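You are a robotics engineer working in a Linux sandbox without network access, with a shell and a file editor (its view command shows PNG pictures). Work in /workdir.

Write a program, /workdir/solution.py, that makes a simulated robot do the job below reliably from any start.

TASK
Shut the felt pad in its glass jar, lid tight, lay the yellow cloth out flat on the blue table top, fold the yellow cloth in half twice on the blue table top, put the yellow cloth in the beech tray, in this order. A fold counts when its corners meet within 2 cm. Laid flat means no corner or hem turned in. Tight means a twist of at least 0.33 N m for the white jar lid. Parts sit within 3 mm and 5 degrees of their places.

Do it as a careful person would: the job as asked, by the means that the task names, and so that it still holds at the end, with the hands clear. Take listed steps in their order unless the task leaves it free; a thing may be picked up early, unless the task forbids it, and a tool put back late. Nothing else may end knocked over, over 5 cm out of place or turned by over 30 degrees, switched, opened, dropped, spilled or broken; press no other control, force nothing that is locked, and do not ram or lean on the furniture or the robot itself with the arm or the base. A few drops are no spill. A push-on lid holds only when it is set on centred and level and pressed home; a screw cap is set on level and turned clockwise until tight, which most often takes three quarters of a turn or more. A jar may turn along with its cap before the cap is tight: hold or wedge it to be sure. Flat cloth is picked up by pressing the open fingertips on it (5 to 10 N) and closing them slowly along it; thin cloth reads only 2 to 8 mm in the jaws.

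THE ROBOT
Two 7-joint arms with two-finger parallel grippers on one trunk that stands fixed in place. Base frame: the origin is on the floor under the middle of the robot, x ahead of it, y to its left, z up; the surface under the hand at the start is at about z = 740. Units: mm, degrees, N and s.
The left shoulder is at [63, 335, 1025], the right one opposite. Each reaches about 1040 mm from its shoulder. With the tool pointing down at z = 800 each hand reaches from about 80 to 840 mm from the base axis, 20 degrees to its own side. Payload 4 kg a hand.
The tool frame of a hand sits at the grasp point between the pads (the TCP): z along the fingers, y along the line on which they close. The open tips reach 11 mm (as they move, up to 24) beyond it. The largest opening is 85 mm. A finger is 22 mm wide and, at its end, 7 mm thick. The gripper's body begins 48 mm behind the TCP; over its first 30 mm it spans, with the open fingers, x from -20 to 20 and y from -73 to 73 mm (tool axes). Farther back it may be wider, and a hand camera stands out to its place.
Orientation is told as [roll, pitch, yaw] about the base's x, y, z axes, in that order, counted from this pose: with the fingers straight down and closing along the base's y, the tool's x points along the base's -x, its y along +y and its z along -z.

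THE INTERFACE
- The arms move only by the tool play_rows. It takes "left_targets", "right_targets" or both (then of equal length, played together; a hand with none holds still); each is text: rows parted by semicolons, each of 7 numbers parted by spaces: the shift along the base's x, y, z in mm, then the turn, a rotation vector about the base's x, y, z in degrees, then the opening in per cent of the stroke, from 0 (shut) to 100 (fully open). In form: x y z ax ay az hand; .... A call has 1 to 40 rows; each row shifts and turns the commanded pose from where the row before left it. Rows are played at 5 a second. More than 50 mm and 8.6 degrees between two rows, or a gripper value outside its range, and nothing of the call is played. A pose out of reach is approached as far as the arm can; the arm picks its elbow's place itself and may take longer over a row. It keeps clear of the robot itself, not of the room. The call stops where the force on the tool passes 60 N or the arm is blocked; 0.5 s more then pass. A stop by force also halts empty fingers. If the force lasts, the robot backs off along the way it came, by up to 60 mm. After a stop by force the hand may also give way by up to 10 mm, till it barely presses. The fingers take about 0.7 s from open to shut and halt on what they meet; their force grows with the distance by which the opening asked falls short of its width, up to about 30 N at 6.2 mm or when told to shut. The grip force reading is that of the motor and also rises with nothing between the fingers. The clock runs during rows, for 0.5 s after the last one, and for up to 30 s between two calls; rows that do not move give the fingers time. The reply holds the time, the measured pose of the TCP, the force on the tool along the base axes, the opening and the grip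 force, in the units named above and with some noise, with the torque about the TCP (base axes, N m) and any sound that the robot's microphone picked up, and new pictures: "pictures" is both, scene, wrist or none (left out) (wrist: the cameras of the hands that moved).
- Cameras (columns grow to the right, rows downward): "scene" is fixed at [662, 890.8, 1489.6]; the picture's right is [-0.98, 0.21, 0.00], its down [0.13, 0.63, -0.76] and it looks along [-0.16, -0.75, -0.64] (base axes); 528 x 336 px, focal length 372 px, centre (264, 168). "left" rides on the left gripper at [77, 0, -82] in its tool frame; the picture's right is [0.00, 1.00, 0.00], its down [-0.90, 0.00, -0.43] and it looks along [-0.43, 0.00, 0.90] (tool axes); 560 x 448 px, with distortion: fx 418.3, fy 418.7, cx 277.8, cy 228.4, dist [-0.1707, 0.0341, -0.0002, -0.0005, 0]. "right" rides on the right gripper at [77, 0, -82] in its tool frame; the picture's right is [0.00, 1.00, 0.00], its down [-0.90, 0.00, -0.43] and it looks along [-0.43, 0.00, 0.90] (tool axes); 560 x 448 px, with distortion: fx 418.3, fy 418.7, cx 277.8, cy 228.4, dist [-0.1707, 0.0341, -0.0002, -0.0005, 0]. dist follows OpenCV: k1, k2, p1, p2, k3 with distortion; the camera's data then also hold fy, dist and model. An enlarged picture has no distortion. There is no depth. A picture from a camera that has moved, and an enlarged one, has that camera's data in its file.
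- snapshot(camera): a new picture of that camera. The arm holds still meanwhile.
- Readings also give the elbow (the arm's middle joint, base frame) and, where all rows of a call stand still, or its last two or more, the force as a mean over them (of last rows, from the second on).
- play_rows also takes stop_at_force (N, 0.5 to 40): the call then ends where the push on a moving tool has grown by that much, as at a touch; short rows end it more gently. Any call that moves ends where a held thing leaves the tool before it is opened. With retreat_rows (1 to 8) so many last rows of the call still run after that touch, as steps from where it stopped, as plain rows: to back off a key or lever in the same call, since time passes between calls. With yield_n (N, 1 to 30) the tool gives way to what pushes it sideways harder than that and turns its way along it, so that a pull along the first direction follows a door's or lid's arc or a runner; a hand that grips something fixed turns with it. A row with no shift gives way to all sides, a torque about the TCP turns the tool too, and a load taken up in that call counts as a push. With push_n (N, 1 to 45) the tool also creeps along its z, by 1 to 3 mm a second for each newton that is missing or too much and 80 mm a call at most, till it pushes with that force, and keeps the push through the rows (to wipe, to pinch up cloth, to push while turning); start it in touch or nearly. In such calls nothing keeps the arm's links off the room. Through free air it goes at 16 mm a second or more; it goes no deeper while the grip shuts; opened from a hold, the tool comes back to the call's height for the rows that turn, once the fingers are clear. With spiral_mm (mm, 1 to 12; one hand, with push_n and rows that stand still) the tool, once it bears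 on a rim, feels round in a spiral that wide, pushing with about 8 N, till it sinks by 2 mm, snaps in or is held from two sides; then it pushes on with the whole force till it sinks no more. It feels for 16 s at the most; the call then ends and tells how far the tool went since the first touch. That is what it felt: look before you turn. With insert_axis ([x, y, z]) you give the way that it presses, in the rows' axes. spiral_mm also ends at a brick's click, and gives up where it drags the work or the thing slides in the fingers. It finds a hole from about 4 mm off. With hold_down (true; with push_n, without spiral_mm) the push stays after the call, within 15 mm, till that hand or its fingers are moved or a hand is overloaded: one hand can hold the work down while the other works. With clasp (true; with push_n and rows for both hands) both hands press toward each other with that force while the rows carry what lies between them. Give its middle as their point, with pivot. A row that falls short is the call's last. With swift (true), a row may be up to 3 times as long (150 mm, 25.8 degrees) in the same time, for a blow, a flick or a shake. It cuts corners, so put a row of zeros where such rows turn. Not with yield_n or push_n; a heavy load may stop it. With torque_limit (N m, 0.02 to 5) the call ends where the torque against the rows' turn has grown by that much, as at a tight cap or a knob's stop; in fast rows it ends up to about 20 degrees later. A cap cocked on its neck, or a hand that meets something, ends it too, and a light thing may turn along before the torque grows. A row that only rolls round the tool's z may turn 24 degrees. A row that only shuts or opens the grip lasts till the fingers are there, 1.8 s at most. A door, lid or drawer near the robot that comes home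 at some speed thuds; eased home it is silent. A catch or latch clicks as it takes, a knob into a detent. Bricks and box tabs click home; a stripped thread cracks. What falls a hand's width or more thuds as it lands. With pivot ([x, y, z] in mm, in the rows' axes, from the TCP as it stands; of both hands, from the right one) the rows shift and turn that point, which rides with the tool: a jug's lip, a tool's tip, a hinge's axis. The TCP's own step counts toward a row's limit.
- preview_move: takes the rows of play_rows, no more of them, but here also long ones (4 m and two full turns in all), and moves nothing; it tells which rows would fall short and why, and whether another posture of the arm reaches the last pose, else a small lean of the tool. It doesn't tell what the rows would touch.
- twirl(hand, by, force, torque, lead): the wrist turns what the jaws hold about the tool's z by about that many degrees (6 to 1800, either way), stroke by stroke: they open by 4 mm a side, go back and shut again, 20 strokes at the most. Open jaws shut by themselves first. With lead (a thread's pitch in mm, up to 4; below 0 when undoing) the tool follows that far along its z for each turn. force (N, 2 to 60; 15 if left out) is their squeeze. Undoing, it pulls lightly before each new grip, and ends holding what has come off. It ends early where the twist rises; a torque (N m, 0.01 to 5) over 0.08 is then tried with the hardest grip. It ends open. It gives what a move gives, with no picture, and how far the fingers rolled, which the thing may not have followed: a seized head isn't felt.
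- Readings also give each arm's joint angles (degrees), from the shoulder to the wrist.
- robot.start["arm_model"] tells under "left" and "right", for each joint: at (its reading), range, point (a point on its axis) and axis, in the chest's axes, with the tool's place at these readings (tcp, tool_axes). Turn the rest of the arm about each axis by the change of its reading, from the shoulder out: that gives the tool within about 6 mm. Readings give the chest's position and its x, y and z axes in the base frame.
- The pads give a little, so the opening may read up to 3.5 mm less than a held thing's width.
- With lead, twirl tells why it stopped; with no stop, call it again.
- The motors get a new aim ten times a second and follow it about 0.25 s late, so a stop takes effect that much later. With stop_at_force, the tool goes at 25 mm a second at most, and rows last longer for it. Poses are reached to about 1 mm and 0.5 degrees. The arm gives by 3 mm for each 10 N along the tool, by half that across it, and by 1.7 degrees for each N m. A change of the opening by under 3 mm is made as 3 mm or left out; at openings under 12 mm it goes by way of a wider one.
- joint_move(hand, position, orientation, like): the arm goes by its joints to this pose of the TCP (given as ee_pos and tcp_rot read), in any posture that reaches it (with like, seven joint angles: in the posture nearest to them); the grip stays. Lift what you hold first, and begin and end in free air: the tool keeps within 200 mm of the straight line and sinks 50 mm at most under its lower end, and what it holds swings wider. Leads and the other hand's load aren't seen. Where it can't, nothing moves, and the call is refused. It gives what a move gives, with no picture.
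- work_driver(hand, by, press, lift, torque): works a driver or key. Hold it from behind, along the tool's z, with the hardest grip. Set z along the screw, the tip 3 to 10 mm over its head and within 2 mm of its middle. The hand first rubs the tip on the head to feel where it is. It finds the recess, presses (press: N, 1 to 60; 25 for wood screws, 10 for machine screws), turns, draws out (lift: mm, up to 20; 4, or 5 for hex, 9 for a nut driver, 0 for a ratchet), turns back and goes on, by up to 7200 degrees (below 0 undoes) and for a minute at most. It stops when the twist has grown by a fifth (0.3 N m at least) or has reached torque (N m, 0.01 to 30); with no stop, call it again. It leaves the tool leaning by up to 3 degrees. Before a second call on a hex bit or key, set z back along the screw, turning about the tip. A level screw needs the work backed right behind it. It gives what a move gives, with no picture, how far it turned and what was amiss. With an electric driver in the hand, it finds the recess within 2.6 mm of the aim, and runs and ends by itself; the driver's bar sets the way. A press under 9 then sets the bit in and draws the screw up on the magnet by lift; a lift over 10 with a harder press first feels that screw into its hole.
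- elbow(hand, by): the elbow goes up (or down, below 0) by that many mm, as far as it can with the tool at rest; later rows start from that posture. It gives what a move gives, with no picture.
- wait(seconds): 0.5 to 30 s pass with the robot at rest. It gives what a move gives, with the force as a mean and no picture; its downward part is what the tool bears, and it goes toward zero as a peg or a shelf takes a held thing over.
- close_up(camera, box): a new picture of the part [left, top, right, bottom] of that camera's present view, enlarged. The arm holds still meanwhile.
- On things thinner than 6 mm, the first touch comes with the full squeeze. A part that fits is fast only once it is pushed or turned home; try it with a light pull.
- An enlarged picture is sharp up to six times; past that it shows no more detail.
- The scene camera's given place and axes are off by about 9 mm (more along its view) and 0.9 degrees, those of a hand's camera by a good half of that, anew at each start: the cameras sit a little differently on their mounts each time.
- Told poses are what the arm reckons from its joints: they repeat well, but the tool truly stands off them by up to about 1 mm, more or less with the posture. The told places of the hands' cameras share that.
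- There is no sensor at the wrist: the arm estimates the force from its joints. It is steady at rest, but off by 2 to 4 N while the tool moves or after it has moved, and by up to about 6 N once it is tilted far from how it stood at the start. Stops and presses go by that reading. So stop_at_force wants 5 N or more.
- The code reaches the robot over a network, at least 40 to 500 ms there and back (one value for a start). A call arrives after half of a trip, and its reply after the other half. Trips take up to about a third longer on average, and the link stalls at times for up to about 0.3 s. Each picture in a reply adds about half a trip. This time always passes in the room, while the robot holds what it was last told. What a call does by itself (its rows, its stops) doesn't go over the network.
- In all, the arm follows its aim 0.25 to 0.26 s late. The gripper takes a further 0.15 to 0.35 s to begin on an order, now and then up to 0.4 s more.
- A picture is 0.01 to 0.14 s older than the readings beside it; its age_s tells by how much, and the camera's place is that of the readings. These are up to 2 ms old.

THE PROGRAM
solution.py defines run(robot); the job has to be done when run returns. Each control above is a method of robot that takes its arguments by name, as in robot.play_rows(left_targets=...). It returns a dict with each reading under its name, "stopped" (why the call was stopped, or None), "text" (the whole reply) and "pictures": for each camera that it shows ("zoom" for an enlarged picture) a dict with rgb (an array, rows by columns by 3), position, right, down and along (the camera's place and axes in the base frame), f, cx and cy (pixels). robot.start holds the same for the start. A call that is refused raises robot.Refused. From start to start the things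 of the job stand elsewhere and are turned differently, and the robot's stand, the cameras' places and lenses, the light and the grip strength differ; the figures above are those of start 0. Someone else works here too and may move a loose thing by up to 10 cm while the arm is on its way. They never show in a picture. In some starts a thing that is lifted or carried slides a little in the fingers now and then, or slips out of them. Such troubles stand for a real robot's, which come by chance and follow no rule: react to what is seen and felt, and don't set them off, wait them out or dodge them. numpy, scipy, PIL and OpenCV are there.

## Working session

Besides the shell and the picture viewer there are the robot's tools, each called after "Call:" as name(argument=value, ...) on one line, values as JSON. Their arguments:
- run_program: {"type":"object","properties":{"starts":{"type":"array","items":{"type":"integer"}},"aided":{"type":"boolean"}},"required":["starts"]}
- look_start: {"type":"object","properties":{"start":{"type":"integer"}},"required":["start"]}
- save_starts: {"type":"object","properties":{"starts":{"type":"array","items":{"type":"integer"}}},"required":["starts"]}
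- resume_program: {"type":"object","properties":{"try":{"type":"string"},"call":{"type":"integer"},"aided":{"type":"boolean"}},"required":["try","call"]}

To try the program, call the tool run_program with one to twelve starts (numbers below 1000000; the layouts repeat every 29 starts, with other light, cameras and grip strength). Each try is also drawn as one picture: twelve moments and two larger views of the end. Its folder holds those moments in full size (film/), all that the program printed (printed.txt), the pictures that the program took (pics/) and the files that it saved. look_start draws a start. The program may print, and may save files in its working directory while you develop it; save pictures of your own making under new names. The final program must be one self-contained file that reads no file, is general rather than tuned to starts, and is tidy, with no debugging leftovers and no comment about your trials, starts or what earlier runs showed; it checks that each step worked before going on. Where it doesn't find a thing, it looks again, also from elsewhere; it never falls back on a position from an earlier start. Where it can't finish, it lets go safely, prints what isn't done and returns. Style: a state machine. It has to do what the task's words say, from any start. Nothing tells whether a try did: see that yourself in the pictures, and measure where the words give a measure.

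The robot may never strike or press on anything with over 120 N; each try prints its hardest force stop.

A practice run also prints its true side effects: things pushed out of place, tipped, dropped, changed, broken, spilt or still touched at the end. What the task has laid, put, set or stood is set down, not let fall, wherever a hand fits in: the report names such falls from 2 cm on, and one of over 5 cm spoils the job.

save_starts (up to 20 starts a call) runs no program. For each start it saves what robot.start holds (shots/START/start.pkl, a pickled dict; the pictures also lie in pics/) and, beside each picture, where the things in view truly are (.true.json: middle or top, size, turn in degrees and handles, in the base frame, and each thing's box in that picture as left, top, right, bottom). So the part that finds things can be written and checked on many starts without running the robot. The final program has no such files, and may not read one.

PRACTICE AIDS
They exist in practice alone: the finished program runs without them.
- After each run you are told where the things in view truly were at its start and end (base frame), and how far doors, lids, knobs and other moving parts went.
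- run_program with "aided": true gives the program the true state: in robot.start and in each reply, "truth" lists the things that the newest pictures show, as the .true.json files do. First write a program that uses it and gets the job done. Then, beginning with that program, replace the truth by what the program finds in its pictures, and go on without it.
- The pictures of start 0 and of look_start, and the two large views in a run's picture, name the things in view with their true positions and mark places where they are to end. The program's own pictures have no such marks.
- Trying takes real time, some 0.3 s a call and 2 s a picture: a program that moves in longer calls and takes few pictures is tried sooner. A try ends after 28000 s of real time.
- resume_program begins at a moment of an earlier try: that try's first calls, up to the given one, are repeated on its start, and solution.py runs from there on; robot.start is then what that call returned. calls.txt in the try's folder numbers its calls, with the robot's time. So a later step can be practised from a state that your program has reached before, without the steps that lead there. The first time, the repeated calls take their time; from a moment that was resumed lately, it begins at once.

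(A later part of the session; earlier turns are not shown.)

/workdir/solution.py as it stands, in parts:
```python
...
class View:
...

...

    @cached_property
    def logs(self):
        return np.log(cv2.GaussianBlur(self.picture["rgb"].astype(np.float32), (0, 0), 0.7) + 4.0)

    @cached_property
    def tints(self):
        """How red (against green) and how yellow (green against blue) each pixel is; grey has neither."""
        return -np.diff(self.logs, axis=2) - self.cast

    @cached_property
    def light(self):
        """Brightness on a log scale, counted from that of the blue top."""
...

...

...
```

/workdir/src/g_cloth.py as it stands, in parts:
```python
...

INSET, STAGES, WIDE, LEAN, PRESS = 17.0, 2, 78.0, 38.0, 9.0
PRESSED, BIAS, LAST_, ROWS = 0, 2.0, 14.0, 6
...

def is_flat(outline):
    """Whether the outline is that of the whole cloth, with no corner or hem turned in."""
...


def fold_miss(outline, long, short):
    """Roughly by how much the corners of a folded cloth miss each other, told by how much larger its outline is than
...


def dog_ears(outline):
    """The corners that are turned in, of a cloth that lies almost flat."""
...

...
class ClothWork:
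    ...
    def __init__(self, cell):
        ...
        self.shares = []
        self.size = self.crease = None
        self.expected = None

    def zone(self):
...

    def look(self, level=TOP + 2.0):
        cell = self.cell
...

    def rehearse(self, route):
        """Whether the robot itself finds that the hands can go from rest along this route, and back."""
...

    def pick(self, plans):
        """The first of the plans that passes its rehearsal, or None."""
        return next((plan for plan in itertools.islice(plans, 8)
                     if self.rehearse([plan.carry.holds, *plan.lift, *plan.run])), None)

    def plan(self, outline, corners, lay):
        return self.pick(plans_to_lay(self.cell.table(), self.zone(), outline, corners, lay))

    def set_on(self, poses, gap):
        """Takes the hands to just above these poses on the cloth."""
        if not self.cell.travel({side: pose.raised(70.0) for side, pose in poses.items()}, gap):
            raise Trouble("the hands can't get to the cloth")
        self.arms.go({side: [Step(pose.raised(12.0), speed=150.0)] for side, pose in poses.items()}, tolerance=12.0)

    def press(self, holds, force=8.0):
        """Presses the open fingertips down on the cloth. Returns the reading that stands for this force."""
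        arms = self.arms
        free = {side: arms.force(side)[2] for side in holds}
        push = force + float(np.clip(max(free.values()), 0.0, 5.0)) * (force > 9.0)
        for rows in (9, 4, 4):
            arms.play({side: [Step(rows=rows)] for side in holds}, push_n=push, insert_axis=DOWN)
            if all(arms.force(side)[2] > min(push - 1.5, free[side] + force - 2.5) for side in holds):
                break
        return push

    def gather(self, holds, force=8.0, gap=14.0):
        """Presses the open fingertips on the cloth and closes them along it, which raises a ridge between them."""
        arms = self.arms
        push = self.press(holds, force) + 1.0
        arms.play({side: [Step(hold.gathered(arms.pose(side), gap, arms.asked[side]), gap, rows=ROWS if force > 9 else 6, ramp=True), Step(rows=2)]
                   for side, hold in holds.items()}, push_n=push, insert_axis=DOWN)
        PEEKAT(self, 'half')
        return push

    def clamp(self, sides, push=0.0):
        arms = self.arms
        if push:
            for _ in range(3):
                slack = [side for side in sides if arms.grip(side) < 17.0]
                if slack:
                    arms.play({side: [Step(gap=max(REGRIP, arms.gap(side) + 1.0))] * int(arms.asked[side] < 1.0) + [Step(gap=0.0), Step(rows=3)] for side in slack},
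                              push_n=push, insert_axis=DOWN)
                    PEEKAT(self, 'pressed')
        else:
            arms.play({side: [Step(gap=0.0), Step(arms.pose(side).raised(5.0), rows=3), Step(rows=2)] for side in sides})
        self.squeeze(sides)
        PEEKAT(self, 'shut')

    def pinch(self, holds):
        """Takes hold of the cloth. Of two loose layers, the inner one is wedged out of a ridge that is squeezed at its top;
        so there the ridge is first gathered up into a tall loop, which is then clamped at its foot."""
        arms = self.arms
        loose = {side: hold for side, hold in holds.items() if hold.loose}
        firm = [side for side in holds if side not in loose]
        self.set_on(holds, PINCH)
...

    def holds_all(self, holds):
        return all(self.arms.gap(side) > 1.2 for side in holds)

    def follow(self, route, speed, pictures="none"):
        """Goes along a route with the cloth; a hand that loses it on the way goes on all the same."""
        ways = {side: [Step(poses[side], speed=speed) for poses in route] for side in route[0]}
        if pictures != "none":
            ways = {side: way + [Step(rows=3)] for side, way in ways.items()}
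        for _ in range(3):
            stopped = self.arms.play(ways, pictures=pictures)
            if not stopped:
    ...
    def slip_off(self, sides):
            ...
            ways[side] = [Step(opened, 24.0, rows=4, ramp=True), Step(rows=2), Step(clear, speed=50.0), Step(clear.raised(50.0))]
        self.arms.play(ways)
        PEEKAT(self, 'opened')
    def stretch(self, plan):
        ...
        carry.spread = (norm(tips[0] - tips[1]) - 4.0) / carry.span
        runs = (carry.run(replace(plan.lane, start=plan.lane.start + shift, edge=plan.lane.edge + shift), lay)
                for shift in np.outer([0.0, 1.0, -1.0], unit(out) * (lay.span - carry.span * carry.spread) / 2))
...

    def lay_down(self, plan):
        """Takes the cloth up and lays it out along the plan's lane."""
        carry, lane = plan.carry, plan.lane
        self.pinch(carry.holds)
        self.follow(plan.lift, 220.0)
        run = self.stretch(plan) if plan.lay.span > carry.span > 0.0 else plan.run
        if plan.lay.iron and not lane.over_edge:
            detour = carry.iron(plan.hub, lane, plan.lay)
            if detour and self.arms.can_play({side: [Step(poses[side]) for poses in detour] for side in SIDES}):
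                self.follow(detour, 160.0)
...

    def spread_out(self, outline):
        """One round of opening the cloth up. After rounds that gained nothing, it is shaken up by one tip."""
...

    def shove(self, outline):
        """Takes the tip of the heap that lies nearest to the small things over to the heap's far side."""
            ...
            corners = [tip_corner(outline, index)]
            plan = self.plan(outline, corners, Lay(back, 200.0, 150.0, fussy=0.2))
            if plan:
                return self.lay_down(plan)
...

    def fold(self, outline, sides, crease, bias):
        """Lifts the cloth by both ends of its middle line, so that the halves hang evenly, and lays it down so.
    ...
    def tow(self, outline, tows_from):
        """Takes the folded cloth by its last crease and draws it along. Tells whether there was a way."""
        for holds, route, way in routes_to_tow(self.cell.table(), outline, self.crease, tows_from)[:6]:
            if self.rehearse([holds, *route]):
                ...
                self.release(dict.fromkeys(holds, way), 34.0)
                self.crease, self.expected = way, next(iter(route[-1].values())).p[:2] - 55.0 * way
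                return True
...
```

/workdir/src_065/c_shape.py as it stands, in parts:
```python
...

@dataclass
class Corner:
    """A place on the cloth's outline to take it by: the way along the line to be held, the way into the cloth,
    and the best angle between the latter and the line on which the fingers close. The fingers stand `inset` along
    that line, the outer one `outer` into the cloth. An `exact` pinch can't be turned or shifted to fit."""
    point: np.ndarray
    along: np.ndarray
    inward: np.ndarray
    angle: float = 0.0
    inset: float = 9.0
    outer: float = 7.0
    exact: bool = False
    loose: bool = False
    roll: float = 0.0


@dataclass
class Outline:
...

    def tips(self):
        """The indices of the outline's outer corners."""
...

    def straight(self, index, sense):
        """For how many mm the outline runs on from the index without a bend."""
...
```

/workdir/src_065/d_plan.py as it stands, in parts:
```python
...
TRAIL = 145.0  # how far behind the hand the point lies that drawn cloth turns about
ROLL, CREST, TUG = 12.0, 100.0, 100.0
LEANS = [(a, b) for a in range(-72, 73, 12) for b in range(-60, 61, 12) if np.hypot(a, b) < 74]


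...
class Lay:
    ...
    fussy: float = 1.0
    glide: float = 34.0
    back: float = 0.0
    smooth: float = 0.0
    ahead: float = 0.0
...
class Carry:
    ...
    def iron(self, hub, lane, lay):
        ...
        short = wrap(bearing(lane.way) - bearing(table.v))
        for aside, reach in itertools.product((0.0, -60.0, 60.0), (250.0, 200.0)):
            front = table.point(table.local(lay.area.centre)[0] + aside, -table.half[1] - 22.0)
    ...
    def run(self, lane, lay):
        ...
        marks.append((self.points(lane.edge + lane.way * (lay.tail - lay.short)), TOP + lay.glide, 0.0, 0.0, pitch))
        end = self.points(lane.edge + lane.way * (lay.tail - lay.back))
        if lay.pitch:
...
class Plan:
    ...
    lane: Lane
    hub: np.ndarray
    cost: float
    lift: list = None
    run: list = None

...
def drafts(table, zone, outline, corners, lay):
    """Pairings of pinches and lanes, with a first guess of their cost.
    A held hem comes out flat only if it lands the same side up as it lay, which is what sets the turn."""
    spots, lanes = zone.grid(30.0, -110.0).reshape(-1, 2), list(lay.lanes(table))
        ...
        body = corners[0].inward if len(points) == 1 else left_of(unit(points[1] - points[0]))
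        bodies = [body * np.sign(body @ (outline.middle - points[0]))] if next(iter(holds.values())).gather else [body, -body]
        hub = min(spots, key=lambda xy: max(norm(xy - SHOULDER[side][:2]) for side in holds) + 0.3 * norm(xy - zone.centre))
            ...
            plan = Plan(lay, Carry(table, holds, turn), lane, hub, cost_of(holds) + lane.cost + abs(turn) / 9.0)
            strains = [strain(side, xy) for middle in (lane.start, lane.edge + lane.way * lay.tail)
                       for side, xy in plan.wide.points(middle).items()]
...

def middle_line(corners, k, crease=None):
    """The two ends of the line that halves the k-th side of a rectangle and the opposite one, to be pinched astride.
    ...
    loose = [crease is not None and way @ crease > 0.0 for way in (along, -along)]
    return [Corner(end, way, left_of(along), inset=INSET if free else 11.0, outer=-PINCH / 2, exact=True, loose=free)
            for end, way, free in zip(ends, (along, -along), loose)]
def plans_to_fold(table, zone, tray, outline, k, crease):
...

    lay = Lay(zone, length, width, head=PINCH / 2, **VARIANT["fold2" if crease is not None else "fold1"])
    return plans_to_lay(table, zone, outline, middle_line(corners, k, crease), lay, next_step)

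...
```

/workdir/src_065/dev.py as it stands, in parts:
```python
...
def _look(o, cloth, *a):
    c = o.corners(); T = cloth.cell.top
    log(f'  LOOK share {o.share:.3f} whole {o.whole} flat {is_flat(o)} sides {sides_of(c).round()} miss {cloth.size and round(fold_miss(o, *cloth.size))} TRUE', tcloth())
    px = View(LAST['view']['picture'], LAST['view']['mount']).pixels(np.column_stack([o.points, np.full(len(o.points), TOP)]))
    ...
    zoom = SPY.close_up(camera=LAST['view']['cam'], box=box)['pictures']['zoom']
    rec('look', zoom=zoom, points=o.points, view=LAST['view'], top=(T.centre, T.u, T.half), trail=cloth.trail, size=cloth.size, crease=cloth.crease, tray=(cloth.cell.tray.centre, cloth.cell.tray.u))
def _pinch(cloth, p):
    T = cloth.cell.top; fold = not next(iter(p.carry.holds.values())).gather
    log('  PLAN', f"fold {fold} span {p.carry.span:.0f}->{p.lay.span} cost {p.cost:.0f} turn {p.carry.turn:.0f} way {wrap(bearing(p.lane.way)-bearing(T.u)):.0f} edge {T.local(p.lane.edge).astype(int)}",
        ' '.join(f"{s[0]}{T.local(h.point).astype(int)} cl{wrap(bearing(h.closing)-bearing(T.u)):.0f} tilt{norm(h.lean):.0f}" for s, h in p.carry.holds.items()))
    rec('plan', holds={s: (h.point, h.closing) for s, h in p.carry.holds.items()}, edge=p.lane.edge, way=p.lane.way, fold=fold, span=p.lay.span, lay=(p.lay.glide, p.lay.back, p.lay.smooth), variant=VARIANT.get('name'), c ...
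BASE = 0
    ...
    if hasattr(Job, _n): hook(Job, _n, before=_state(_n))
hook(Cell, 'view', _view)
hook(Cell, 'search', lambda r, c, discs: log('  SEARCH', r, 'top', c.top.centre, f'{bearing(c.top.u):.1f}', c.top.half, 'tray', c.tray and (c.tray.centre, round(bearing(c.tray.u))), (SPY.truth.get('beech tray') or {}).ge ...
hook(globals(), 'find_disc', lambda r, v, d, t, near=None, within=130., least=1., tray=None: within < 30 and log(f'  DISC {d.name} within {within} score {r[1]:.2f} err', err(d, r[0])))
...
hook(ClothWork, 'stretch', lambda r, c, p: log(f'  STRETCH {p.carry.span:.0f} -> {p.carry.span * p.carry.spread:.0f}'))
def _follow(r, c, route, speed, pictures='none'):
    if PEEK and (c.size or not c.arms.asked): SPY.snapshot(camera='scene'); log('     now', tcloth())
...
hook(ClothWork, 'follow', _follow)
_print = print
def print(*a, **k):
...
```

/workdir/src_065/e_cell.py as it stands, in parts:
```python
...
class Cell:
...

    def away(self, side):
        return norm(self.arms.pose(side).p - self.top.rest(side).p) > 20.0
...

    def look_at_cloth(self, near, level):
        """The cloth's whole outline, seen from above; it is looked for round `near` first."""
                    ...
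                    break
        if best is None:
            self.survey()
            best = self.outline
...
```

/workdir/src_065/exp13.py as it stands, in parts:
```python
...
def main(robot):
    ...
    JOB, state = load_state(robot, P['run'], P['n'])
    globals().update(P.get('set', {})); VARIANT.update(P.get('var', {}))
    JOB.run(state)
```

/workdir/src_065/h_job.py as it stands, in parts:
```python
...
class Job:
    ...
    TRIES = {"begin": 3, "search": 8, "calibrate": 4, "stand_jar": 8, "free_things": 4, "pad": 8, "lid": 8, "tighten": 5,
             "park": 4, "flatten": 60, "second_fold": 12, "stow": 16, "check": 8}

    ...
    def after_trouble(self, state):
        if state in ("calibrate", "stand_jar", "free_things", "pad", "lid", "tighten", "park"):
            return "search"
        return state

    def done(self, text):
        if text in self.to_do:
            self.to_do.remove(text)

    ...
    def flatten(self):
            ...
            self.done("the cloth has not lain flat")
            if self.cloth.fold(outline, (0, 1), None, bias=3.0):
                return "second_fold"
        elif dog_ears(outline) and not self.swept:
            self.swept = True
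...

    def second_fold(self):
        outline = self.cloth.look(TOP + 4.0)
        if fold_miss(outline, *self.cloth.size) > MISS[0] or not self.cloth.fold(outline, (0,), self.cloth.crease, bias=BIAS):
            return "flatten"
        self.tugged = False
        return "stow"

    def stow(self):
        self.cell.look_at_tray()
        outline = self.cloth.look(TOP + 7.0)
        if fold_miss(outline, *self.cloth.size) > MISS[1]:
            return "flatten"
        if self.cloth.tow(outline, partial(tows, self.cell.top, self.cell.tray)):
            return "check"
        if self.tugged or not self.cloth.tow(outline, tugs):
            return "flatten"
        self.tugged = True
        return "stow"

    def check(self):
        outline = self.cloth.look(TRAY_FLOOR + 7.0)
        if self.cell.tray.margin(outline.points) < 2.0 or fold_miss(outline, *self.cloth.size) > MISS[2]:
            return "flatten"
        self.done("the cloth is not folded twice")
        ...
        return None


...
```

```bash
cd /workdir && python - <<'E'
import sys
sys.path.insert(0,'/workdir/tools'); from ed import *
# ---- outline
between('c_shape.py','    def tips(self):','    def straight(','''    def tips(self, reach=7, apart=17):
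        """The indices of the outline's outer corners, judged over `reach` steps to each side and so many steps apart."""
        before, after = self.points - np.roll(self.points, reach, 0), np.roll(self.points, -reach, 0) - self.points
        turns = wrap(np.degrees(np.arctan2(after[:, 1], after[:, 0]) - np.arctan2(before[:, 1], before[:, 0])))
        return np.flatnonzero((turns > 25.0) & (turns == ndimage.maximum_filter1d(turns, apart, mode="wrap")))

    def stagger(self, corner):
        """How far apart the tips of the layers show round this corner of a folded cloth."""
        tips = self.points[self.tips(3, 7)]
        tips = tips[np.linalg.norm(tips - corner, axis=1) < 70.0]
        return cdist(tips, tips).max() if len(tips) else np.inf

''')
# ---- planning
sub('d_plan.py',"    glide: float = 34.0\n    back: float = 0.0\n","    flip: float = 10.0\n    glide: float = 34.0\n")
sub('d_plan.py',"lane.way * (lay.tail - lay.back))","lane.way * lay.tail)")
sub('d_plan.py',"itertools.product((0.0, -60.0, 60.0), (250.0, 200.0))","itertools.product((0.0, -60.0, 60.0, 120.0, 180.0), (250.0, 200.0))")
sub('d_plan.py',"    hub: np.ndarray\n    cost: float\n","    hub: np.ndarray\n    flipped: bool\n    cost: float\n")
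between('d_plan.py',"        bodies = [body * np.sign","            strains =",'''        body = body * np.copysign(1.0, body @ (outline.middle - points[0]))
        hub = min(spots, key=lambda xy: max(norm(xy - SHOULDER[side][:2]) for side in holds) + 0.3 * norm(xy - zone.centre))
        for lane, flipped in itertools.product(lanes, (False, True)):
            turn = wrap(bearing(-lane.way) - bearing(body) + 180.0 * flipped)
            cost = cost_of(holds) + lane.cost + abs(turn) / 9.0 + lay.flip * flipped
            plan = Plan(lay, Carry(table, holds, turn), lane, hub, flipped, cost)
''')
sub('d_plan.py','''    A held hem comes out flat only if it lands the same side up as it lay, which is what sets the turn."""''','''    A held hem comes out flat only if it lands the same side up as it lay, and not flipped."""''')
sub('d_plan.py','''    lay = Lay(zone, length, width, head=PINCH / 2, **VARIANT["fold2" if crease is not None else "fold1"])
''','''    lay = Lay(zone, length, width, head=PINCH / 2, flip=0.0, pitch=-48.0)
    if crease is not None:
        lay = replace(lay, graze=8.0, drags=(180.0, 140.0, 100.0))
''')
sub('d_plan.py',"inset=INSET if free else 11.0","inset=17.0 if free else 11.0")
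sub('d_plan.py','''def middle_line(''','''def whole_lay(zone, corners, span):
    """The lay for cloth that is held by both ends of one edge, which is to leave it flat."""
    width = min(CLOTH, key=lambda side: abs(side - norm(corners[0].point - corners[1].point)))
    return Lay(zone, CLOTH.sum() - width, max(width, span), corners[0].outer + HEM - 7.0, span, flip=100.0, glide=45.0,
               short=16.0, smooth=12.0, ahead=6.0, pitch=36.0, inland=80.0, homeward=70.0, iron=True)


def edge_costs(table, zone):
    """The bearings that the edges of a flat cloth face, and what it costs to lay the cloth out by each edge."""
    corners, found = Patch(zone.point(0.0, -15.0), zone.u, CLOTH / 2).corners, []
    for k in range(4):
        ends = side_corners(corners, k)
        plans = plans_to_lay(table, zone, Outline.through(corners), ends, whole_lay(zone, ends, TAUT),
                             lambda plan: None if plan.flipped else 0.0)
        found.append((bearing(-ends[0].inward), next((plan.cost for plan in plans), 450.0)))
    return np.transpose(found)


def middle_line(''')
sub('d_plan.py',"ROLL, CREST, TUG = 12.0, 100.0, 100.0\n","ROLL, CREST, TUG = 12.0, 100.0, 100.0\nTAUT = 378.0  # the most that the hands go apart to pull an edge taut\n")
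# ---- cloth
between('g_cloth.py',"INSET, STAGES","def is_flat",'''STAGES, WIDE, LEAN, PRESS = 2, 78.0, 38.0, 15.0
PEEKAT = lambda cloth, tag: None


''')
between('g_cloth.py',"def fold_miss","def dog_ears",'''@dataclass
class Fold:
    """Folded cloth: the way that its last crease faces, and on which sides of that (1 is left) its own corners lie."""
    crease: np.ndarray
    sides: tuple

    def stacks(self, corners):
        """Which of these four corners of the outline are those where the cloth's own corners meet."""
        return [int((corners @ (side * left_of(self.crease) - self.crease)).argmax()) for side in self.sides]

    def miss(self, outline):
        """Roughly by how much the corners miss each other, told by their tips and by the area that the cloth covers."""
        corners, layers = outline.corners(), 4 / len(self.sides)
        return max(600.0 * abs(outline.share * layers - 1.015), *(outline.stagger(corners[k]) for k in self.stacks(corners)))


''')
sub('g_cloth.py',"        self.size = self.crease = None\n        self.expected = None\n","        self.folded = self.expected = None\n        self.deeper = 0.0\n")
between('g_cloth.py',"    def look(self","    def rehearse",'''    @cached_property
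    def edge_costs(self):
        return edge_costs(self.cell.table(), self.zone())

    def look(self, level=TOP + 2.0):
        cell = self.cell
        near = next(xy for xy in (self.expected, cell.outline and cell.outline.middle, self.zone().centre) if xy is not None)
        self.expected = None
        return cell.look_at_cloth(near, level, closely=bool(self.folded))

''')
between('g_cloth.py',"    def pick(self","    def set_on",'''    def pick(self, plans):
        """The first of the plans that passes its rehearsal, or None. No way to take the cloth up is tried over twice."""
        tried = []
        for plan in itertools.islice(plans, 40):
            if tried.count(id(plan.lift)) < 2 and len(tried) < 8:
                tried.append(id(plan.lift))
                if self.rehearse([plan.carry.holds, *plan.lift, *plan.run]):
                    return plan
        return None

    def plan(self, outline, corners, lay):
        """The best way to lay the cloth. Unless that is to leave it flat, its trailing edge has to be handy for the next."""
        def onward(plan):
            cost = np.interp(bearing(-plan.lane.way), *self.edge_costs, period=360.0)
            return cost * plan.flipped if lay.iron else 0.5 * max(0.0, cost - 220.0)

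        return self.pick(plans_to_lay(self.cell.table(), self.zone(), outline, corners, lay, onward))

''')
between('g_cloth.py',"    def press(self","    def holds_all",'''    def press(self, holds, force=8.0):
        """Presses the open fingertips down on the cloth. Returns the reading that stands for this force."""
        arms = self.arms
        free = {side: arms.force(side)[2] for side in holds}
        push = force + float(np.clip(max(free.values()), 0.0, 5.0)) * (force > 9.0)
        for rows in (9, 4, 4):
            arms.play({side: [Step(rows=rows)] for side in holds}, push_n=push, insert_axis=DOWN)
            if all(arms.force(side)[2] > min(push - 1.5, free[side] + force - 2.5) for side in holds):
                break
        return push

    def gather(self, holds, force=8.0):
        """Presses the open fingertips on the cloth and closes them along it, which raises a ridge between them."""
        arms = self.arms
        push = self.press(holds, force) + 1.0
        arms.play({side: [Step(hold.gathered(arms.pose(side), 14.0, arms.asked[side]), 14.0, rows=6, ramp=True), Step(rows=2)]
                   for side, hold in holds.items()}, push_n=push, insert_axis=DOWN)
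        PEEKAT(self, 'half')
        return push

    def clamp(self, sides, push=0.0):
        """Shuts the fingers on the ridge: as the hand eases off the top, or with a push that keeps all layers in."""
        arms = self.arms
        if push:
            arms.play({side: [Step(gap=0.0), Step(rows=3)] for side in sides}, push_n=push, insert_axis=DOWN)
            self.squeeze(sides, push_n=push, insert_axis=DOWN)
        else:
            arms.play({side: [Step(gap=0.0), Step(arms.pose(side).raised(5.0), rows=3), Step(rows=2)] for side in sides})
        self.squeeze(sides)
        PEEKAT(self, 'shut')

    def squeeze(self, sides, **pushing):
        """The fingers halt on bunched cloth, which then gives way; they are eased and shut again till they are firm."""
        arms = self.arms
        for _ in range(2 if pushing else 3):
            slack = [side for side in sides if arms.grip(side) < 17.0]
            if slack:
                arms.play({side: [Step(gap=max(4.0, arms.gap(side) + 1.0)), Step(gap=0.0),
                                  Step(rows=3) if pushing else Step(arms.pose(side).raised(1.5), rows=2)] for side in slack}, **pushing)

    def pinch(self, holds):
        """Takes hold of the cloth. Of two loose layers, the inner one is wedged out of a ridge that is squeezed at its top;
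        so there the ridge is first gathered up into a tall loop, which is then clamped at its foot."""
        arms = self.arms
        loose = {side: hold for side, hold in holds.items() if hold.loose}
        firm = [side for side in holds if side not in loose]
        self.set_on(holds, PINCH)
        if loose:
            for stage in range(STAGES):
                for side in loose:
                    above = arms.pose(side).raised(15.0 * bool(stage))
                    wide = above.shifted(above.axes[:, 2] * (tip_length(arms.asked[side]) - tip_length(WIDE)))
                    arms.play({side: [Step(above, speed=80.0), Step(wide, WIDE, rows=4, ramp=True), Step(rows=1)]})
                push = self.gather(loose if stage else holds, PRESS)
                if not stage:
                    self.clamp(firm)
                rise = (WIDE - (14.0 if stage else PINCH)) / 2
                arms.play({other: [Step(arms.pose(other).raised(rise), speed=50.0)] for other in firm})
            self.clamp(loose, push)
            self.squeeze(firm)
        elif any(hold.roll for hold in holds.values()):
            self.clamp(holds, self.gather(holds, PRESS))
        else:
            self.gather(holds)
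            self.clamp(holds)
        self.deeper = 0.0 if self.holds_all(holds) else (self.deeper + 5.0) % 15.0
        if not self.holds_all(holds):
            self.release({side: -hold.closing for side, hold in holds.items()})
            raise Trouble("the fingers caught no cloth")

''')
sub('g_cloth.py','''    def follow(self, route, speed, pictures="none"):''','''    def follow(self, route, speed):''')
sub('g_cloth.py','''        if pictures != "none":
            ways = {side: way + [Step(rows=3)] for side, way in ways.items()}
''','')
sub('g_cloth.py',"self.arms.play(ways, pictures=pictures)","self.arms.play(ways)")
between('g_cloth.py',"        runs = (carry.run(replace","    def lay_down",'''        lanes = [plan.lane, *sorted((lane for lane in lay.lanes(carry.table) if lane.way @ plan.lane.way > 0.9),
                                    key=lambda lane: norm(lane.edge - plan.lane.edge))]
        shifts = np.outer([0.0, 1.0, -1.0], unit(out) * (lay.span - carry.span * carry.spread) / 2)
        runs = (carry.run(replace(lane, start=lane.start + shift, edge=lane.edge + shift), lay) for lane in lanes for shift in shifts)
        return next(filter(self.can_follow, itertools.islice(filter(None, runs), 5)), None) or self.narrowed(plan)

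    def narrowed(self, plan):
        """The plan's own way down, with the hands drawn together to the span that the cloth allows."""
        inward = turned(plan.carry.holds["right"].point - plan.carry.middle, plan.carry.turn) * (plan.wide.spread - plan.carry.spread)
        run = [{"left": poses["left"].shifted(at(inward, 0.0)), "right": poses["right"].shifted(at(-inward, 0.0))} for poses in plan.run]
        if not self.can_follow(run):
            raise Trouble("the cloth can't be laid at this span")
        return run

    def can_follow(self, route):
        return self.arms.can_play({side: [Step(poses[side]) for poses in route] for side in route[0]})

''')
sub('g_cloth.py',"if detour and self.arms.can_play({side: [Step(poses[side]) for poses in detour] for side in SIDES}):","if detour and self.can_follow(detour):")
sub('g_cloth.py',"        self.pinch(carry.holds)\n        self.follow(plan.lift","        self.pinch(carry.holds)\n        self.folded = None\n        self.follow(plan.lift")
between('g_cloth.py',"    def spread_out(self","    def shove(",'''    def lay_best(self, outline, choices, deeper=0.0):
        """Lays the cloth out by the best of these choices, taking it so much further in. Tells whether there was a way."""
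        zone, plans = self.zone(), []
        for worth, corners, slack in sorted(choices, key=lambda choice: -choice[0])[:14]:
            if plans and (len(plans) > 2 or worth < max(plan[0] for plan in plans)):
                break
            apart = norm(corners[0].point - corners[1].point)
            whole = apart > CLOTH[1] - 28.0 and not slack
            outer = (14.0 if whole and outline.share > 0.7 else 7.0) + 1.4 * deeper
            corners = [replace(corner, inset=corner.inset + deeper, outer=outer) for corner in corners]
            for span in (370.0, 290.0) if slack else (TAUT, 0.0) if whole else (0.0,):
                lay = whole_lay(zone, corners, span) if whole else Lay(
                    zone, CLOTH[0], min(max(apart, span) + 70.0, 390.0), outer + HEM - 7.0, span, 0.3 if slack else 1.0)
                plan = self.plan(outline, corners, lay)
                if plan:
                    plans.append((worth - plan.cost / 130.0, plan))
                    break
        if plans:
            plan = max(plans)[1]
            self.lay_down(plan)
            if plan.lay.iron and not plan.lane.over_edge and not plan.flipped:
                self.trail = -plan.lane.way
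        return bool(plans)

    def spread_out(self, outline):
        """One round of opening the cloth up. After a round that gained nothing it is taken further in, where the fingers
        get only its top layer; after several, it is shaken up by one tip."""
        self.shares.append(outline.share)
        near_misses = sum(share > 0.85 for share in self.shares)
        idle = [len(self.shares) > n and max(self.shares[-n:]) < min(self.shares[-n - 1] + 0.04, 0.8) for n in (1, 4)]
        whim = 2.5 if near_misses > 3 and outline.share > 0.85 else 0.3
        choices = [(worth + self.chance.uniform(0.0, whim if worth > 2.6 else 0.3), corners, slack)
                   for worth, corners, slack in spreading_choices(outline, self.cell.table(), self.trail)]
        if near_misses > 8 or idle[1] or not self.lay_best(outline, choices, self.deeper or 12.0 * idle[0]):
            self.drag(outline, self.chance.permutation(outline.tips()), self.deeper)

    def unfold(self, outline):
        """Opens the cloth again by the free corners of its top layer."""
        corners = outline.corners()
        stacks = self.folded.stacks(corners)
        edges = [(0.0, side_corners(corners, k), False) for k in stacks if (k + 1) % 4 in stacks]
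        self.shares.clear()
        if not self.lay_best(outline, edges, 10.0):
            self.drag(outline, sorted(outline.tips(), key=lambda i: cdist(outline.points[[i]], corners[stacks]).min()), 14.0)

    def drag(self, outline, tips, deeper):
        """Lifts the cloth with one hand by the first of these tips that can be had, and lays it along the front."""
        table, zone = self.cell.table(), self.zone()
        front = Patch(zone.point(0.0, -50.0), zone.u, zone.half - [0.0, 50.0])
        self.shares.clear()
        for index in tips:
            corner = tip_corner(outline, index)
            corner = replace(corner, inset=corner.inset + deeper, outer=corner.outer + deeper)
            plan = table.margin(corner.point) > -25.0 and self.plan(outline, [corner], Lay(front, CLOTH[0], 200.0, fussy=0.2))
            if plan:
                return self.lay_down(plan)
        raise Trouble("no part of the cloth can be pinched")

''')
sub('g_cloth.py',"""            plan = self.plan(outline, corners, Lay(back, 200.0, 150.0, fussy=0.2))
""","""            plan = self.pick(plans_to_lay(cell.table(), zone, outline, corners, Lay(back, 200.0, 150.0, fussy=0.2)))
""")
between('g_cloth.py',"    def fold(self","        for holds, route, way",'''    def fold(self, outline):
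        """Lifts the cloth by both ends of its middle line, so that the halves hang evenly, and lays it down so.
        The lower half takes the longer way round the fingers, so it is given a little more. Tells whether there was a way."""
        crease = self.folded.crease if self.folded else None
        plans = [plans_to_fold(self.cell.table(), self.zone(), self.cell.tray, outline, k, crease) for k in range(1 if self.folded else 2)]
        plan = self.pick(heapq.merge(*plans))
        if plan is None:
            return False
        way, turn = plan.lane.way, plan.carry.turn
        more = at(turned(-way, -turn), 0.0) * (2.0 if self.folded else 3.0)
        plan.carry.holds = {side: hold.shifted(more) for side, hold in plan.carry.holds.items()}
        self.lay_down(plan)
        self.folded = Fold(way, (1, -1) if crease is None else (np.sign(-turned(crease, turn) @ left_of(way)),))
        return True

    def tow(self, outline, tows_from):
        """Takes the folded cloth by its last crease and draws it along. Tells whether there was a way."""
''')
sub('g_cloth.py',"outline, self.crease, tows_from)","outline, self.folded.crease, tows_from)")
sub('g_cloth.py',"self.crease, self.expected = way,","self.folded.crease, self.expected = way,")
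# ---- cell
between('e_cell.py',"    def look_at_cloth","        if best is None:\n            self.survey()",'''    def look_at_cloth(self, near, level, closely):
        """The cloth's whole outline, seen from above, and if wished enlarged; it is looked for round `near` first."""
        side, best = self.nearer(near), None
        for hand, distance, spin_by in ((side, 620.0, 0.0), (side, 680.0, 0.0), (side, 680.0, 40.0), (OTHER[side], 680.0, 0.0)):
            view = self.look(hand, at(near, TOP), distance, spin_by=spin_by, aim=(20.0, 0.0), slant=8.0)
            outline = view and Outline.find(view, self.top, level)
            if outline:
                best, near = outline, Patch.around(outline.points).centre
                if outline.whole:
                    best = closely and Outline.find(self.enlarged(hand, view, outline), self.top, level) or outline
                    break
''')
sub('e_cell.py',"    def away(self",'''    def enlarged(self, camera, view, outline):
        """The part of the camera's view that holds this outline."""
        pixels = view.pixels([at(xy, TOP) for xy in outline.points[::4]])
        box = np.clip([*pixels.min(0) - 25.0, *pixels.max(0) + 25.0], 0.0, np.tile(view.light.shape[::-1], 2))
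        picture = self.arms.call("close_up", camera=camera, box=box.astype(int).tolist())["pictures"]["zoom"]
        return View(picture, self.mounts[camera], self.casts[camera])

    def away(self''')
# ---- job
sub('h_job.py','"park": 4, "flatten": 60, "second_fold": 12, "stow": 16, "check": 8}','"park": 4, "flatten": 110, "second_fold": 20, "stow": 24, "check": 12, "unfold": 20}')
between('h_job.py',"            if self.cloth.fold(outline, (0, 1)","        elif dog_ears",'''            if self.cloth.fold(outline):
                return "second_fold"
''')
between('h_job.py',"    def second_fold","        self.done(\"the cloth is not folded twice\")",'''    def second_fold(self):
        outline = self.cloth.look(TOP + 3.0)
        if self.cloth.folded.miss(outline) > 15.0 or not self.cloth.fold(outline):
            return "unfold"
        self.tugged = False
        return "stow"

    def stow(self):
        self.cell.look_at_tray()
        outline = self.cloth.look(TOP + 5.0)
        if self.cloth.folded.miss(outline) > 21.0:
            return "unfold"
        if self.cloth.tow(outline, partial(tows, self.cell.top, self.cell.tray)):
            return "check"
        if self.tugged or not self.cloth.tow(outline, tugs):
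            return "unfold"
        self.tugged = True
        return "stow"

    def unfold(self):
        self.cloth.unfold(self.cell.outline)
        return "flatten"

    def check(self):
        outline = self.cloth.look(TRAY_FLOOR + 5.0)
        if self.cell.tray.margin(outline.points) < 6.0 or self.cloth.folded.miss(outline) > 18.0:
            return "unfold"
''')
sub('h_job.py','''            return "search"
        return state
''','''            return "search"
        if state == "unfold" or not self.cloth.folded and state in ("second_fold", "stow", "check"):
            self.cloth.folded = None
            return "flatten"
        return state
''')
# ---- dev
sub('dev.py',"miss {cloth.size and round(fold_miss(o, *cloth.size))}","miss {cloth.folded and round(min(999, cloth.folded.miss(o)))}")
sub('dev.py',"size=cloth.size, crease=cloth.crease,","size=cloth.folded and ((360, 180) if len(cloth.folded.sides) == 2 else (187, 177)), crease=cloth.folded and cloth.folded.crease, sides=cloth.folded and cloth.folded.sides,")
sub('dev.py',"lay=(p.lay.glide, p.lay.back, p.lay.smooth), variant=VARIANT.get('name'), ","")
sub('dev.py',"turn {p.carry.turn:.0f} way","turn {p.carry.turn:.0f}{' flip' * (p.flipped and not fold)}{' whole' * p.lay.iron} way")
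between('dev.py',"def _follow(","_print = print","")
sub('dev.py',"hook(Cell, 'view', _view)","hook(Cell, 'view', _view)\nhook(globals(), 'edge_costs', lambda r, T, z: log('  EDGES', dict(zip(wrap(r[0] - bearing(T.u)).round().tolist(), r[1].round().tolist()))))")
sub('exp13.py',"; VARIANT.update(P.get('var', {}))","")
E
cat tools/fake.py | head -60; tools/b.sh dev.py exp17.py; python -m pyflakes solution.py 2>/dev/null | head
```

```text
# a purely kinematic stand-in for the robot, for smoke tests of the planner on recorded outlines
import os,sys,pickle,time,glob,re
os.chdir('/tmp'); src=open('/workdir/solution.py').read(); exec(src.split('# ================================================================ dev only')[0])
exec(src[src.index('def plain(x)'):src.index('STATES = {}')])
np.set_printoptions(precision=1,suppress=True,linewidth=200)
class Fake:
    Refused=KeyError
    def __init__(s): s.P={}; s.g={h:85. for h in SIDES}; s.n=0; s.pv=0; s.start={}
    def reply(s):
        r=dict(stopped=None,text='',pictures={})
        for h in SIDES:
            p,A=s.P[h]; r[h+'_ee_pos']=p; r[h+'_tcp_rot']=Rotation.from_matrix(A@np.diag([-1.,1,-1])).as_euler('xyz',degrees=True)
            r[h+'_finger_gap']=max(s.g[h],2.5); r[h+'_contact_force']=[0,0,8.]; r[h+'_joint angles']=postures(h,[Pose.of(p,A)])[1][0]
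        return r
    def play_rows(s,**k):
        s.n+=1
        for h in SIDES:
            for row in k.get(h+'_targets','').split(';'):
                if row.strip():
                    x=np.array(row.split(),float); assert norm(x[:3])<50.01 and norm(x[3:6])<8.6,x
                    s.P[h]=(s.P[h][0]+x[:3],Rotation.from_rotvec(x[3:6],degrees=True).as_matrix()@s.P[h][1]); s.g[h]=x[6]*.85
        return s.reply()
    def preview_move(s,**k):
        s.pv+=1
        for t in k.values():
            x=np.array([r.split() for r in t.split(';')],float); s.most=np.maximum(getattr(s,'most',0),[len(x),np.linalg.norm(x[:,:3],axis=1).sum(),np.linalg.norm(x[:,3:6],axis=1).sum()])
        return dict(text='every row is in reach',stopped=None)
    def wait(s,**k): return s.reply()
def cases(runs):
    for d in sorted(sum([glob.glob(f'/workdir/runs/{a}*' if 'start' not in a else f'/workdir/runs/{a}') for a in runs],[])):
        if not os.path.exists(d+'/rec.pkl'): continue
        S=pickle.load(open(d+'/states.pkl','rb'))
        for r in pickle.load(open(d+'/rec.pkl','rb')):
            if r['kind']!='look': continue
            st=fancy(S[max(n for n in S if n<=r['n'])]); R=Fake(); job=Job(R)
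            vars(job.cell).update(st['cell']); vars(job.cloth).update(st['cloth']); vars(job).update(st['job'])
            R.P={h:(job.cell.top.rest(h).p,job.cell.top.rest(h).axes) for h in SIDES}; job.cell.arms.reply=R.reply()
            O=Outline(r['points']); job.cell.outline=O
            yield d.split('/')[-1],r,st['state'],job,O,R
if __name__=='__main__':
    for name,r,state,job,O,R in cases(sys.argv[1:]):
        t=time.time(); P=[]; f=job.cloth.lay_down; job.cloth.lay_down=lambda p:(P.append(p),f(p)); job.cloth.look=lambda *a:O; job.cell.look_at_tray=lambda:0
        try: nxt=getattr(job,state)()
        except Trouble as e: nxt='TROUBLE '+str(e)
        print(name,r['n'],state,f'{O.share:.2f}','->',nxt,[f'{p.carry.span:.0f}/{p.lay.span:.0f} c{p.cost:.0f} w{wrap(bearing(p.lane.way)-bearing(job.cell.top.u)):.0f}' for p in P],f'{time.time()-t:.1f}s',getattr(R,'most',None))
2304 solution.py
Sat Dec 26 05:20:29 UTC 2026
```

```bash
cd /workdir && python - <<'E'
import re
s=open('tools/pipe.py').read()
s=s.replace("c.fold(O,(0,1),None,bias=3.)","c.fold(O)").replace("c.fold(O,(0,),c.crease,bias=2.)","c.fold(O)").replace("O,c.crease,partial","O,c.folded.crease,partial")
s=s.replace("t{p.carry.turn:.0f} w","t{p.carry.turn:.0f}{'f'*p.flipped} w")
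s=s.replace("    I=[]; g=","    e=c.edge_costs; out.append('E'+str([int(x) for x in e[1]]))\n    I=[]; g=")
s=s.replace("if p.lane.over_edge or i and abs(p.carry.turn)<10:","if not p.flipped and (p.lane.over_edge or i and abs(p.carry.turn)<10):")
open('tools/pipe.py','w').write(s)
s=open('tools/fake.py').read()
s=s.replace("r[h+'_finger_gap']=max(s.g[h],2.5);","r[h+'_finger_gap']=max(s.g[h],2.5); r[h+'_grasp_force']=30.;")
s=s.replace("c{p.cost:.0f} w{wrap","{[(h[0],*job.cell.top.local(x.point).astype(int).tolist()) for h,x in p.carry.holds.items()]} c{p.cost:.0f} t{p.carry.turn:.0f}{\"f\"*p.flipped} w{wrap").replace(",getattr(R,'most',None))",")")
open('tools/fake.py','w').write(s)
E
time python tools/pipe.py | cut -c1-330
```

```text
 0 z526 E[157, 32, 12, 75] [I9 358 t90 w0 c158 @[-256    0]] [I0 358 t90 w90 c32 @[ -90 -173]] F1 [I9 354 t0f w90 c61 @[ -90 -148]] [I9 146 t-0f w0 c130 @[-201 -122]] tilt [0, 40] direct 12 stow 18s
 1 z542 E[166, 69, 50, 80] [I9 328 t90 w0 c169 @[-266    0]] [I0 327 t90 w90 c77 @[ -82 -210]] F1 [I9 325 t-0 w90 c75 @[ -74 -152]] [I9 160 t-0f w0 c94 @[-166  -58]] tilt [40, 0] direct 12 stow 21s
 2 z522 E[184, 103, 113, 112] [I9 358 t90 w0 c183 @[-253    0]] [I0 355 t91 w90 c93 @[ -89 -210]] F1 [I9 354 t0f w90 c79 @[-125 -210]] [I9 146 t0f w0 c115 @[-206  -61]] tilt [40, 0] direct 4 stow 20s
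 3 z559 E[184, 111, 123, 116] [I9 329 t-90 w-180 c187 @[ 26 -25]] [I9 326 t-91 w90 c107 @[ -71 -214]] F1 [I0 325 t-0 w90 c83 @[-116 -214]] [I0 160 t22f w22 c176 @[-153  -59]] tilt [0, 40] direct 8 stow 25s
 4 z545 E[188, 195, 450, 152] [I9 347 t-90 w-180 c188 @[  0 -25]] [I0 358 t-90 w90 c101 @[ -85 -214]] F1 [I9 325 t-90f w90 c128 @[-127 -214]] [160 t22f w22 c163 @[-161  -58]] tilt [40, 0] direct 4 stow 18s
 5 z534 E[159, 36, 19, 83] [I9 328 t90 w0 c169 @[-238    0]] [I0 329 t90 w90 c45 @[ -90 -188]] F1 [I9 325 t0f w90 c65 @[ -82 -153]] [I9 160 t0f w0 c153 @[-170   59]] tilt [0, 40] direct 16 stow 20s
 6 z541 E[170, 72, 48, 72] [I9 358 t-90 w-180 c167 @[1 0]] [I9 356 t-90 w90 c77 @[-126 -219]] F1 [I0 354 t-0f w90 c75 @[-126 -153]] [I0 146 t0f w0 c92 @[-174  -66]] tilt [40, 0] direct 4 stow 19s
 7 z465 E[137, 10, 0, 50] [I9 329 t90 w0 c149 @[-324    0]] [I0 328 t90 w90 c15 @[-161 -188]] F1 [I9 325 t0f w90 c57 @[-161 -151]] [I9 160 t22f w22 c161 @[-228   -6]] tilt [0, 40] direct 16 stow 15s
 8 z441 E[179, 59, 52, 120] [I9 358 t-90 w-180 c180 @[-52 -25]] [I0 347 t-90 w90 c163 @[-180 -214]] F1 [I9 354 t-0f w90 c64 @[-180 -214]] [I9 146 t45f w45 c208 @[-211  -82]] tilt [0, 40] direct 12 stow 18s
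 9 z520 E[146, 16, 0, 66] [I9 329 t90 w0 c148 @[-275    0]] [I0 328 t90 w90 c20 @[ -97 -187]] F1 [I9 325 t-0 w90 c57 @[ -89 -152]] [I9 160 t22f w22 c144 @[-190    1]] tilt [0, 40] direct 15 stow 18s
10 z440 E[324, 222, 450, 450] [I9 355 t-89 w-180 c317 @[-36 -14]] [I9 357 t-0 w0 c219 @[-293  -14]] F1 [I9 350 t90f w90 c274 @[-132 -145]] [I9 146 t22 w22 c252 @[-259  -16]] tilt [0, 40] direct 8 stow 18s
11 z509 E[199, 225, 450, 147] [I9 317 t-90 w-180 c196 @[  0 -23]] [I9 328 t-0 w-180 c149 @[  0 -23]] F1 [I9 325 t-90f w90 c127 @[-184 -212]] [I9 160 t-0f w0 c130 @[-218 -118]] tilt [40, 0] direct 4 stow 15s
12 z539 E[196, 105, 125, 171] [I9 358 t90 w0 c197 @[-209  -28]] [I0 356 t90 w90 c102 @[ -91 -217]] F1 [I9 354 t-0f w90 c79 @[-131 -217]] [I9 146 t0f w0 c119 @[-178 -130]] tilt [40, 16] direct 8 stow 24s
13 z451 E[167, 69, 59, 94] [I9 329 t90 w0 c183 @[-327  -24]] [I0 328 t90 w90 c68 @[-164 -213]] F1 [I9 325 t0f w90 c71 @[-164 -213]] [I9 160 t45f w45 c175 @[-162    2]] tilt [0, 40] direct 4 stow 20s
14 z537 E[196, 99, 126, 170] [I9 358 t-90 w-180 c198 @[3 0]] [I0 347 t-90 w90 c210 @[ -45 -214]] F1 [I9 354 t-0f w90 c78 @[-124 -214]] [I9 146 t-0f w0 c142 @[-171    0]] tilt [0, 40] direct 8 stow 23s
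15 z519 E[276, 203, 450, 289] [I9 299 t87 w0 c273 @[-280  -20]] [I9 329 t-0 w0 c204 @[-280  -20]] F1 [I0 325 t90 w90 c178 @[ -94 -209]] [I9 160 t22f w22 c194 @[-192  -68]] tilt [0, 40] direct 8 stow 22s
16 z487 E[271, 200, 450, 301] [I9 328 t88 w0 c275 @[-278  -20]] [I9 358 t0 w0 c197 @[-278  -20]] F1 [I0 354 t90f w90 c159 @[-150 -209]] [I9 146 t0f w0 c174 @[-243    0]] tilt [0, 40] direct 8 stow 21s
17 z464 E[198, 63, 62, 197] [I9 329 t-90 w-180 c205 @[ -6 -25]] [I0 321 t-0 w90 c59 @[-169 -214]] F1 [I9 325 t0 w90 c75 @[-169 -214]] [I9 160 t0f w0 c128 @[-261 -120]] tilt [0, 40] direct 12 stow 24s
18 z457 E[202, 103, 129, 178] [I9 358 t-90 w-180 c202 @[-37 -23]] [I9 347 t0 w-180 c229 @[-37 -23]] F1 [I9 325 t-0f w90 c93 @[-165 -212]] [I0 160 t-0f w0 c161 @[-253 -118]] tilt [0, 40] direct 12 stow 21s
19 z452 E[137, 10, 0, 55] [I9 329 t90 w0 c149 @[-331    0]] [I0 329 t90 w90 c15 @[-168 -188]] F1 [I9 325 t-0f w90 c57 @[-168 -152]] [I9 160 t0 w-180 c180 @[-82   0]] tilt [0, 40] direct 0 stow 14s
20 z545 E[138, 14, 0, 44] [I9 358 t90 w0 c139 @[-254    0]] [I0 358 t90 w90 c20 @[-125 -173]] F1 [I9 354 t0f w90 c57 @[-125 -149]] [I9 146 t0f w0 c116 @[-173   63]] tilt [0, 40] direct 12 stow 14s
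21 z531 E[137, 14, 0, 44] [I9 329 t90 w0 c140 @[-286  -29]] [I0 329 t90 w90 c15 @[-143 -188]] F1 [I9 354 t90f w90 c49 @[-143 -152]] [I9 146 t22f w22 c121 @[-209   -1]] tilt [0, 40] direct 16 stow 14s
22 z436 E[284, 255, 450, 240] [I9 328 t-88 w-180 c285 @[-27 -21]] [I9 358 t0 w-180 c241 @[-27 -21]] F1 [I0 354 t-90f w90 c185 @[-175 -210]] [I9 146 t0f w0 c153 @[-293 -124]] tilt [40, 0] direct 4 stow 19s
23 z450 E[166, 66, 58, 93] [I9 329 t90 w0 c182 @[-331  -23]] [I0 329 t90 w90 c62 @[-168 -212]] F1 [I9 325 t0 w90 c70 @[-168 -212]] [I9 160 t22f w22 c173 @[-228   -6]] tilt [0, 40] direct 14 stow 18s
24 z429 E[274, 205, 450, 299] [I9 328 t88 w0 c278 @[-322  -20]] [I9 358 t0 w0 c204 @[-322  -20]] F1 [I0 354 t90f w90 c158 @[-174 -209]] [I9 146 t0f w0 c188 @[-288    0]] tilt [0, 40] direct 8 stow 18s
25 z484 E[158, 41, 18, 81] [I9 329 t90 w0 c161 @[-307  -24]] [I0 329 t90 w90 c37 @[-164 -188]] F1 [I9 325 t0f w90 c66 @[-164 -153]] [I9 160 t23f w22 c176 @[-203    1]] tilt [0, 40] direct 12 stow 15s
26 z527 E[166, 68, 57, 84] [I9 358 t90 w0 c167 @[-260    0]] [I0 356 t90 w90 c68 @[ -94 -212]] F1 [I9 354 t-0f w90 c75 @[-131 -149]] [I9 146 t23f w22 c175 @[-193  -44]] tilt [0, 40] direct 8 stow 17s
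27 z575 E[153, 32, 3, 62] [I9 328 t90 w0 c155 @[-253  -25]] [I0 329 t90 w90 c41 @[ -61 -188]] F1 [I9 325 t0f w90 c60 @[ -53 -154]] [I9 160 t0f w0 c92 @[-162  -60]] tilt [40, 0] direct 12 stow 15s
real	4m47.030s
user	8m27.077s
sys	0m13.470s
```

```bash
cd /workdir && (python tools/fake.py 062_start97 > out/a.txt & python tools/fake.py 062_start109 > out/b.txt; wait; cat out/a.txt out/b.txt | cut -c1-200)
```

```text
062_start97 104 flatten 0.26 -> flatten ["150/370 [('l', -45, 64), ('r', 27, -66)] c183 t-29f w-180"] 8.5s
062_start97 129 flatten 0.45 -> flatten ["196/370 [('l', -167, -28), ('r', -300, -172)] c186 t43f w-180"] 8.4s
062_start97 154 flatten 0.43 -> flatten ["279/378 [('l', -243, 21), ('r', -41, -170)] c291 t-46 w-180"] 10.5s
062_start97 176 flatten 0.63 -> flatten ["243/370 [('l', -280, -159), ('r', -38, -179)] c159 t-85 w-180"] 9.2s
062_start97 201 flatten 0.67 -> flatten ["137/0 [('l', -247, -133), ('r', -117, -173)] c163 t-73 w-180"] 9.6s
062_start97 271 flatten 0.36 -> flatten ["111/370 [('l', -74, 42), ('r', -111, -61)] c169 t20f w-180"] 9.7s
062_start97 296 flatten 0.63 -> flatten ["261/0 [('l', -61, 34), ('r', -36, -225)] c152 t-6f w-180"] 12.5s
062_start97 319 flatten 0.65 -> flatten ["228/0 [('l', -153, 80), ('r', -140, -147)] c148 t-3 w-180"] 11.2s
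062_start97 340 flatten 0.49 -> flatten ["321/378 [('l', -362, 0), ('r', -58, -102)] c333 t-71 w-180"] 13.9s
062_start97 363 flatten 0.46 -> flatten ["303/378 [('l', -84, 153), ('r', -83, -149)] c291 t-0 w-180"] 10.3s
062_start97 386 flatten 0.45 -> flatten ["297/378 [('l', -290, 148), ('r', -255, -146)] c356 t-7 w-180"] 11.5s
062_start97 419 flatten 0.25 -> flatten ["273/378 [('l', -89, 184), ('r', -93, -88)] c317 t1 w-180"] 14.2s
062_start97 440 flatten 0.37 -> flatten ["326/378 [('l', -367, -152), ('r', -54, -63)] c359 t-106 w-180"] 15.9s
062_start97 516 flatten 0.79 -> flatten ["263/0 [('l', -31, 86), ('r', -27, -175)] c153 t-1f w-180"] 15.6s
062_start97 547 flatten 0.74 -> flatten ["290/378 [('l', -152, 149), ('r', -185, -137)] c356 t7 w-180"] 13.0s
062_start109 104 flatten 0.21 -> flatten ["168/370 [('l', 19, -98), ('r', -72, 42)] c195 t-33f w0"] 7.5s
062_start109 131 flatten 0.30 -> flatten ["265/378 [('l', -242, -72), ('r', -356, 166)] c306 t-25 w0"] 8.8s
062_start109 151 flatten 0.30 -> flatten ["237/0 [('l', -259, -70), ('r', -357, 145)] c200 t-25 w0"] 8.8s
062_start109 169 flatten 0.30 -> flatten ["247/0 [('l', -250, -69), ('r', -358, 152)] c202 t-26 w0"] 7.2s
062_start109 188 flatten 0.30 -> flatten ["166/370 [('l', -303, -154), ('r', -245, 1)] c157 t21 w0"] 10.3s
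062_start109 209 flatten 0.34 -> flatten ["308/378 [('l', -327, -48), ('r', -23, 1)] c322 t81 w-180"] 10.3s
062_start109 251 flatten 0.46 -> flatten ["368/378 [('l', -293, -169), ('r', -319, 197)] c251 t-4 w-180"] 10.7s
062_start109 285 flatten 0.50 -> flatten ["255/378 [('l', -342, -147), ('r', -161, 31)] c300 t45 w0"] 10.7s
062_start109 311 flatten 0.48 -> flatten ["244/378 [('l', -43, -135), ('r', -49, 108)] c274 t-1 w0"] 9.6s
062_start109 339 flatten 0.47 -> flatten ["232/378 [('l', -51, -139), ('r', -39, 91)] c272 t3 w0"] 10.1s
062_start109 360 flatten 0.29 -> flatten ["200/370 [('l', -240, -101), ('r', -49, -44)] c175 t73 w0"] 9.7s
062_start109 384 flatten 0.34 -> flatten ["202/0 [('l', -47, -106), ('r', -59, 95)] c179 t-3 w0"] 9.3s
062_start109 409 flatten 0.31 -> flatten ["252/378 [('l', -10, -91), ('r', -173, 99)] c350 t-40 w-180"] 10.5s
062_start109 429 flatten 0.27 -> flatten ["237/0 [('l', -306, -40), ('r', -72, -72)] c238 t98 w0"] 9.6s
062_start109 452 flatten 0.28 -> flatten ["204/0 [('l', -281, -36), ('r', -79, -65)] c229 t98 w0"] 10.0s
062_start109 474 flatten 0.30 -> flatten ["199/370 [('l', -281, -68), ('r', -88, -20)] c193 t76 w-180"] 9.9s
062_start109 507 flatten 0.39 -> flatten ["271/0 [('l', -44, -154), ('r', -57, 116)] c149 t-3 w0"] 8.0s
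```

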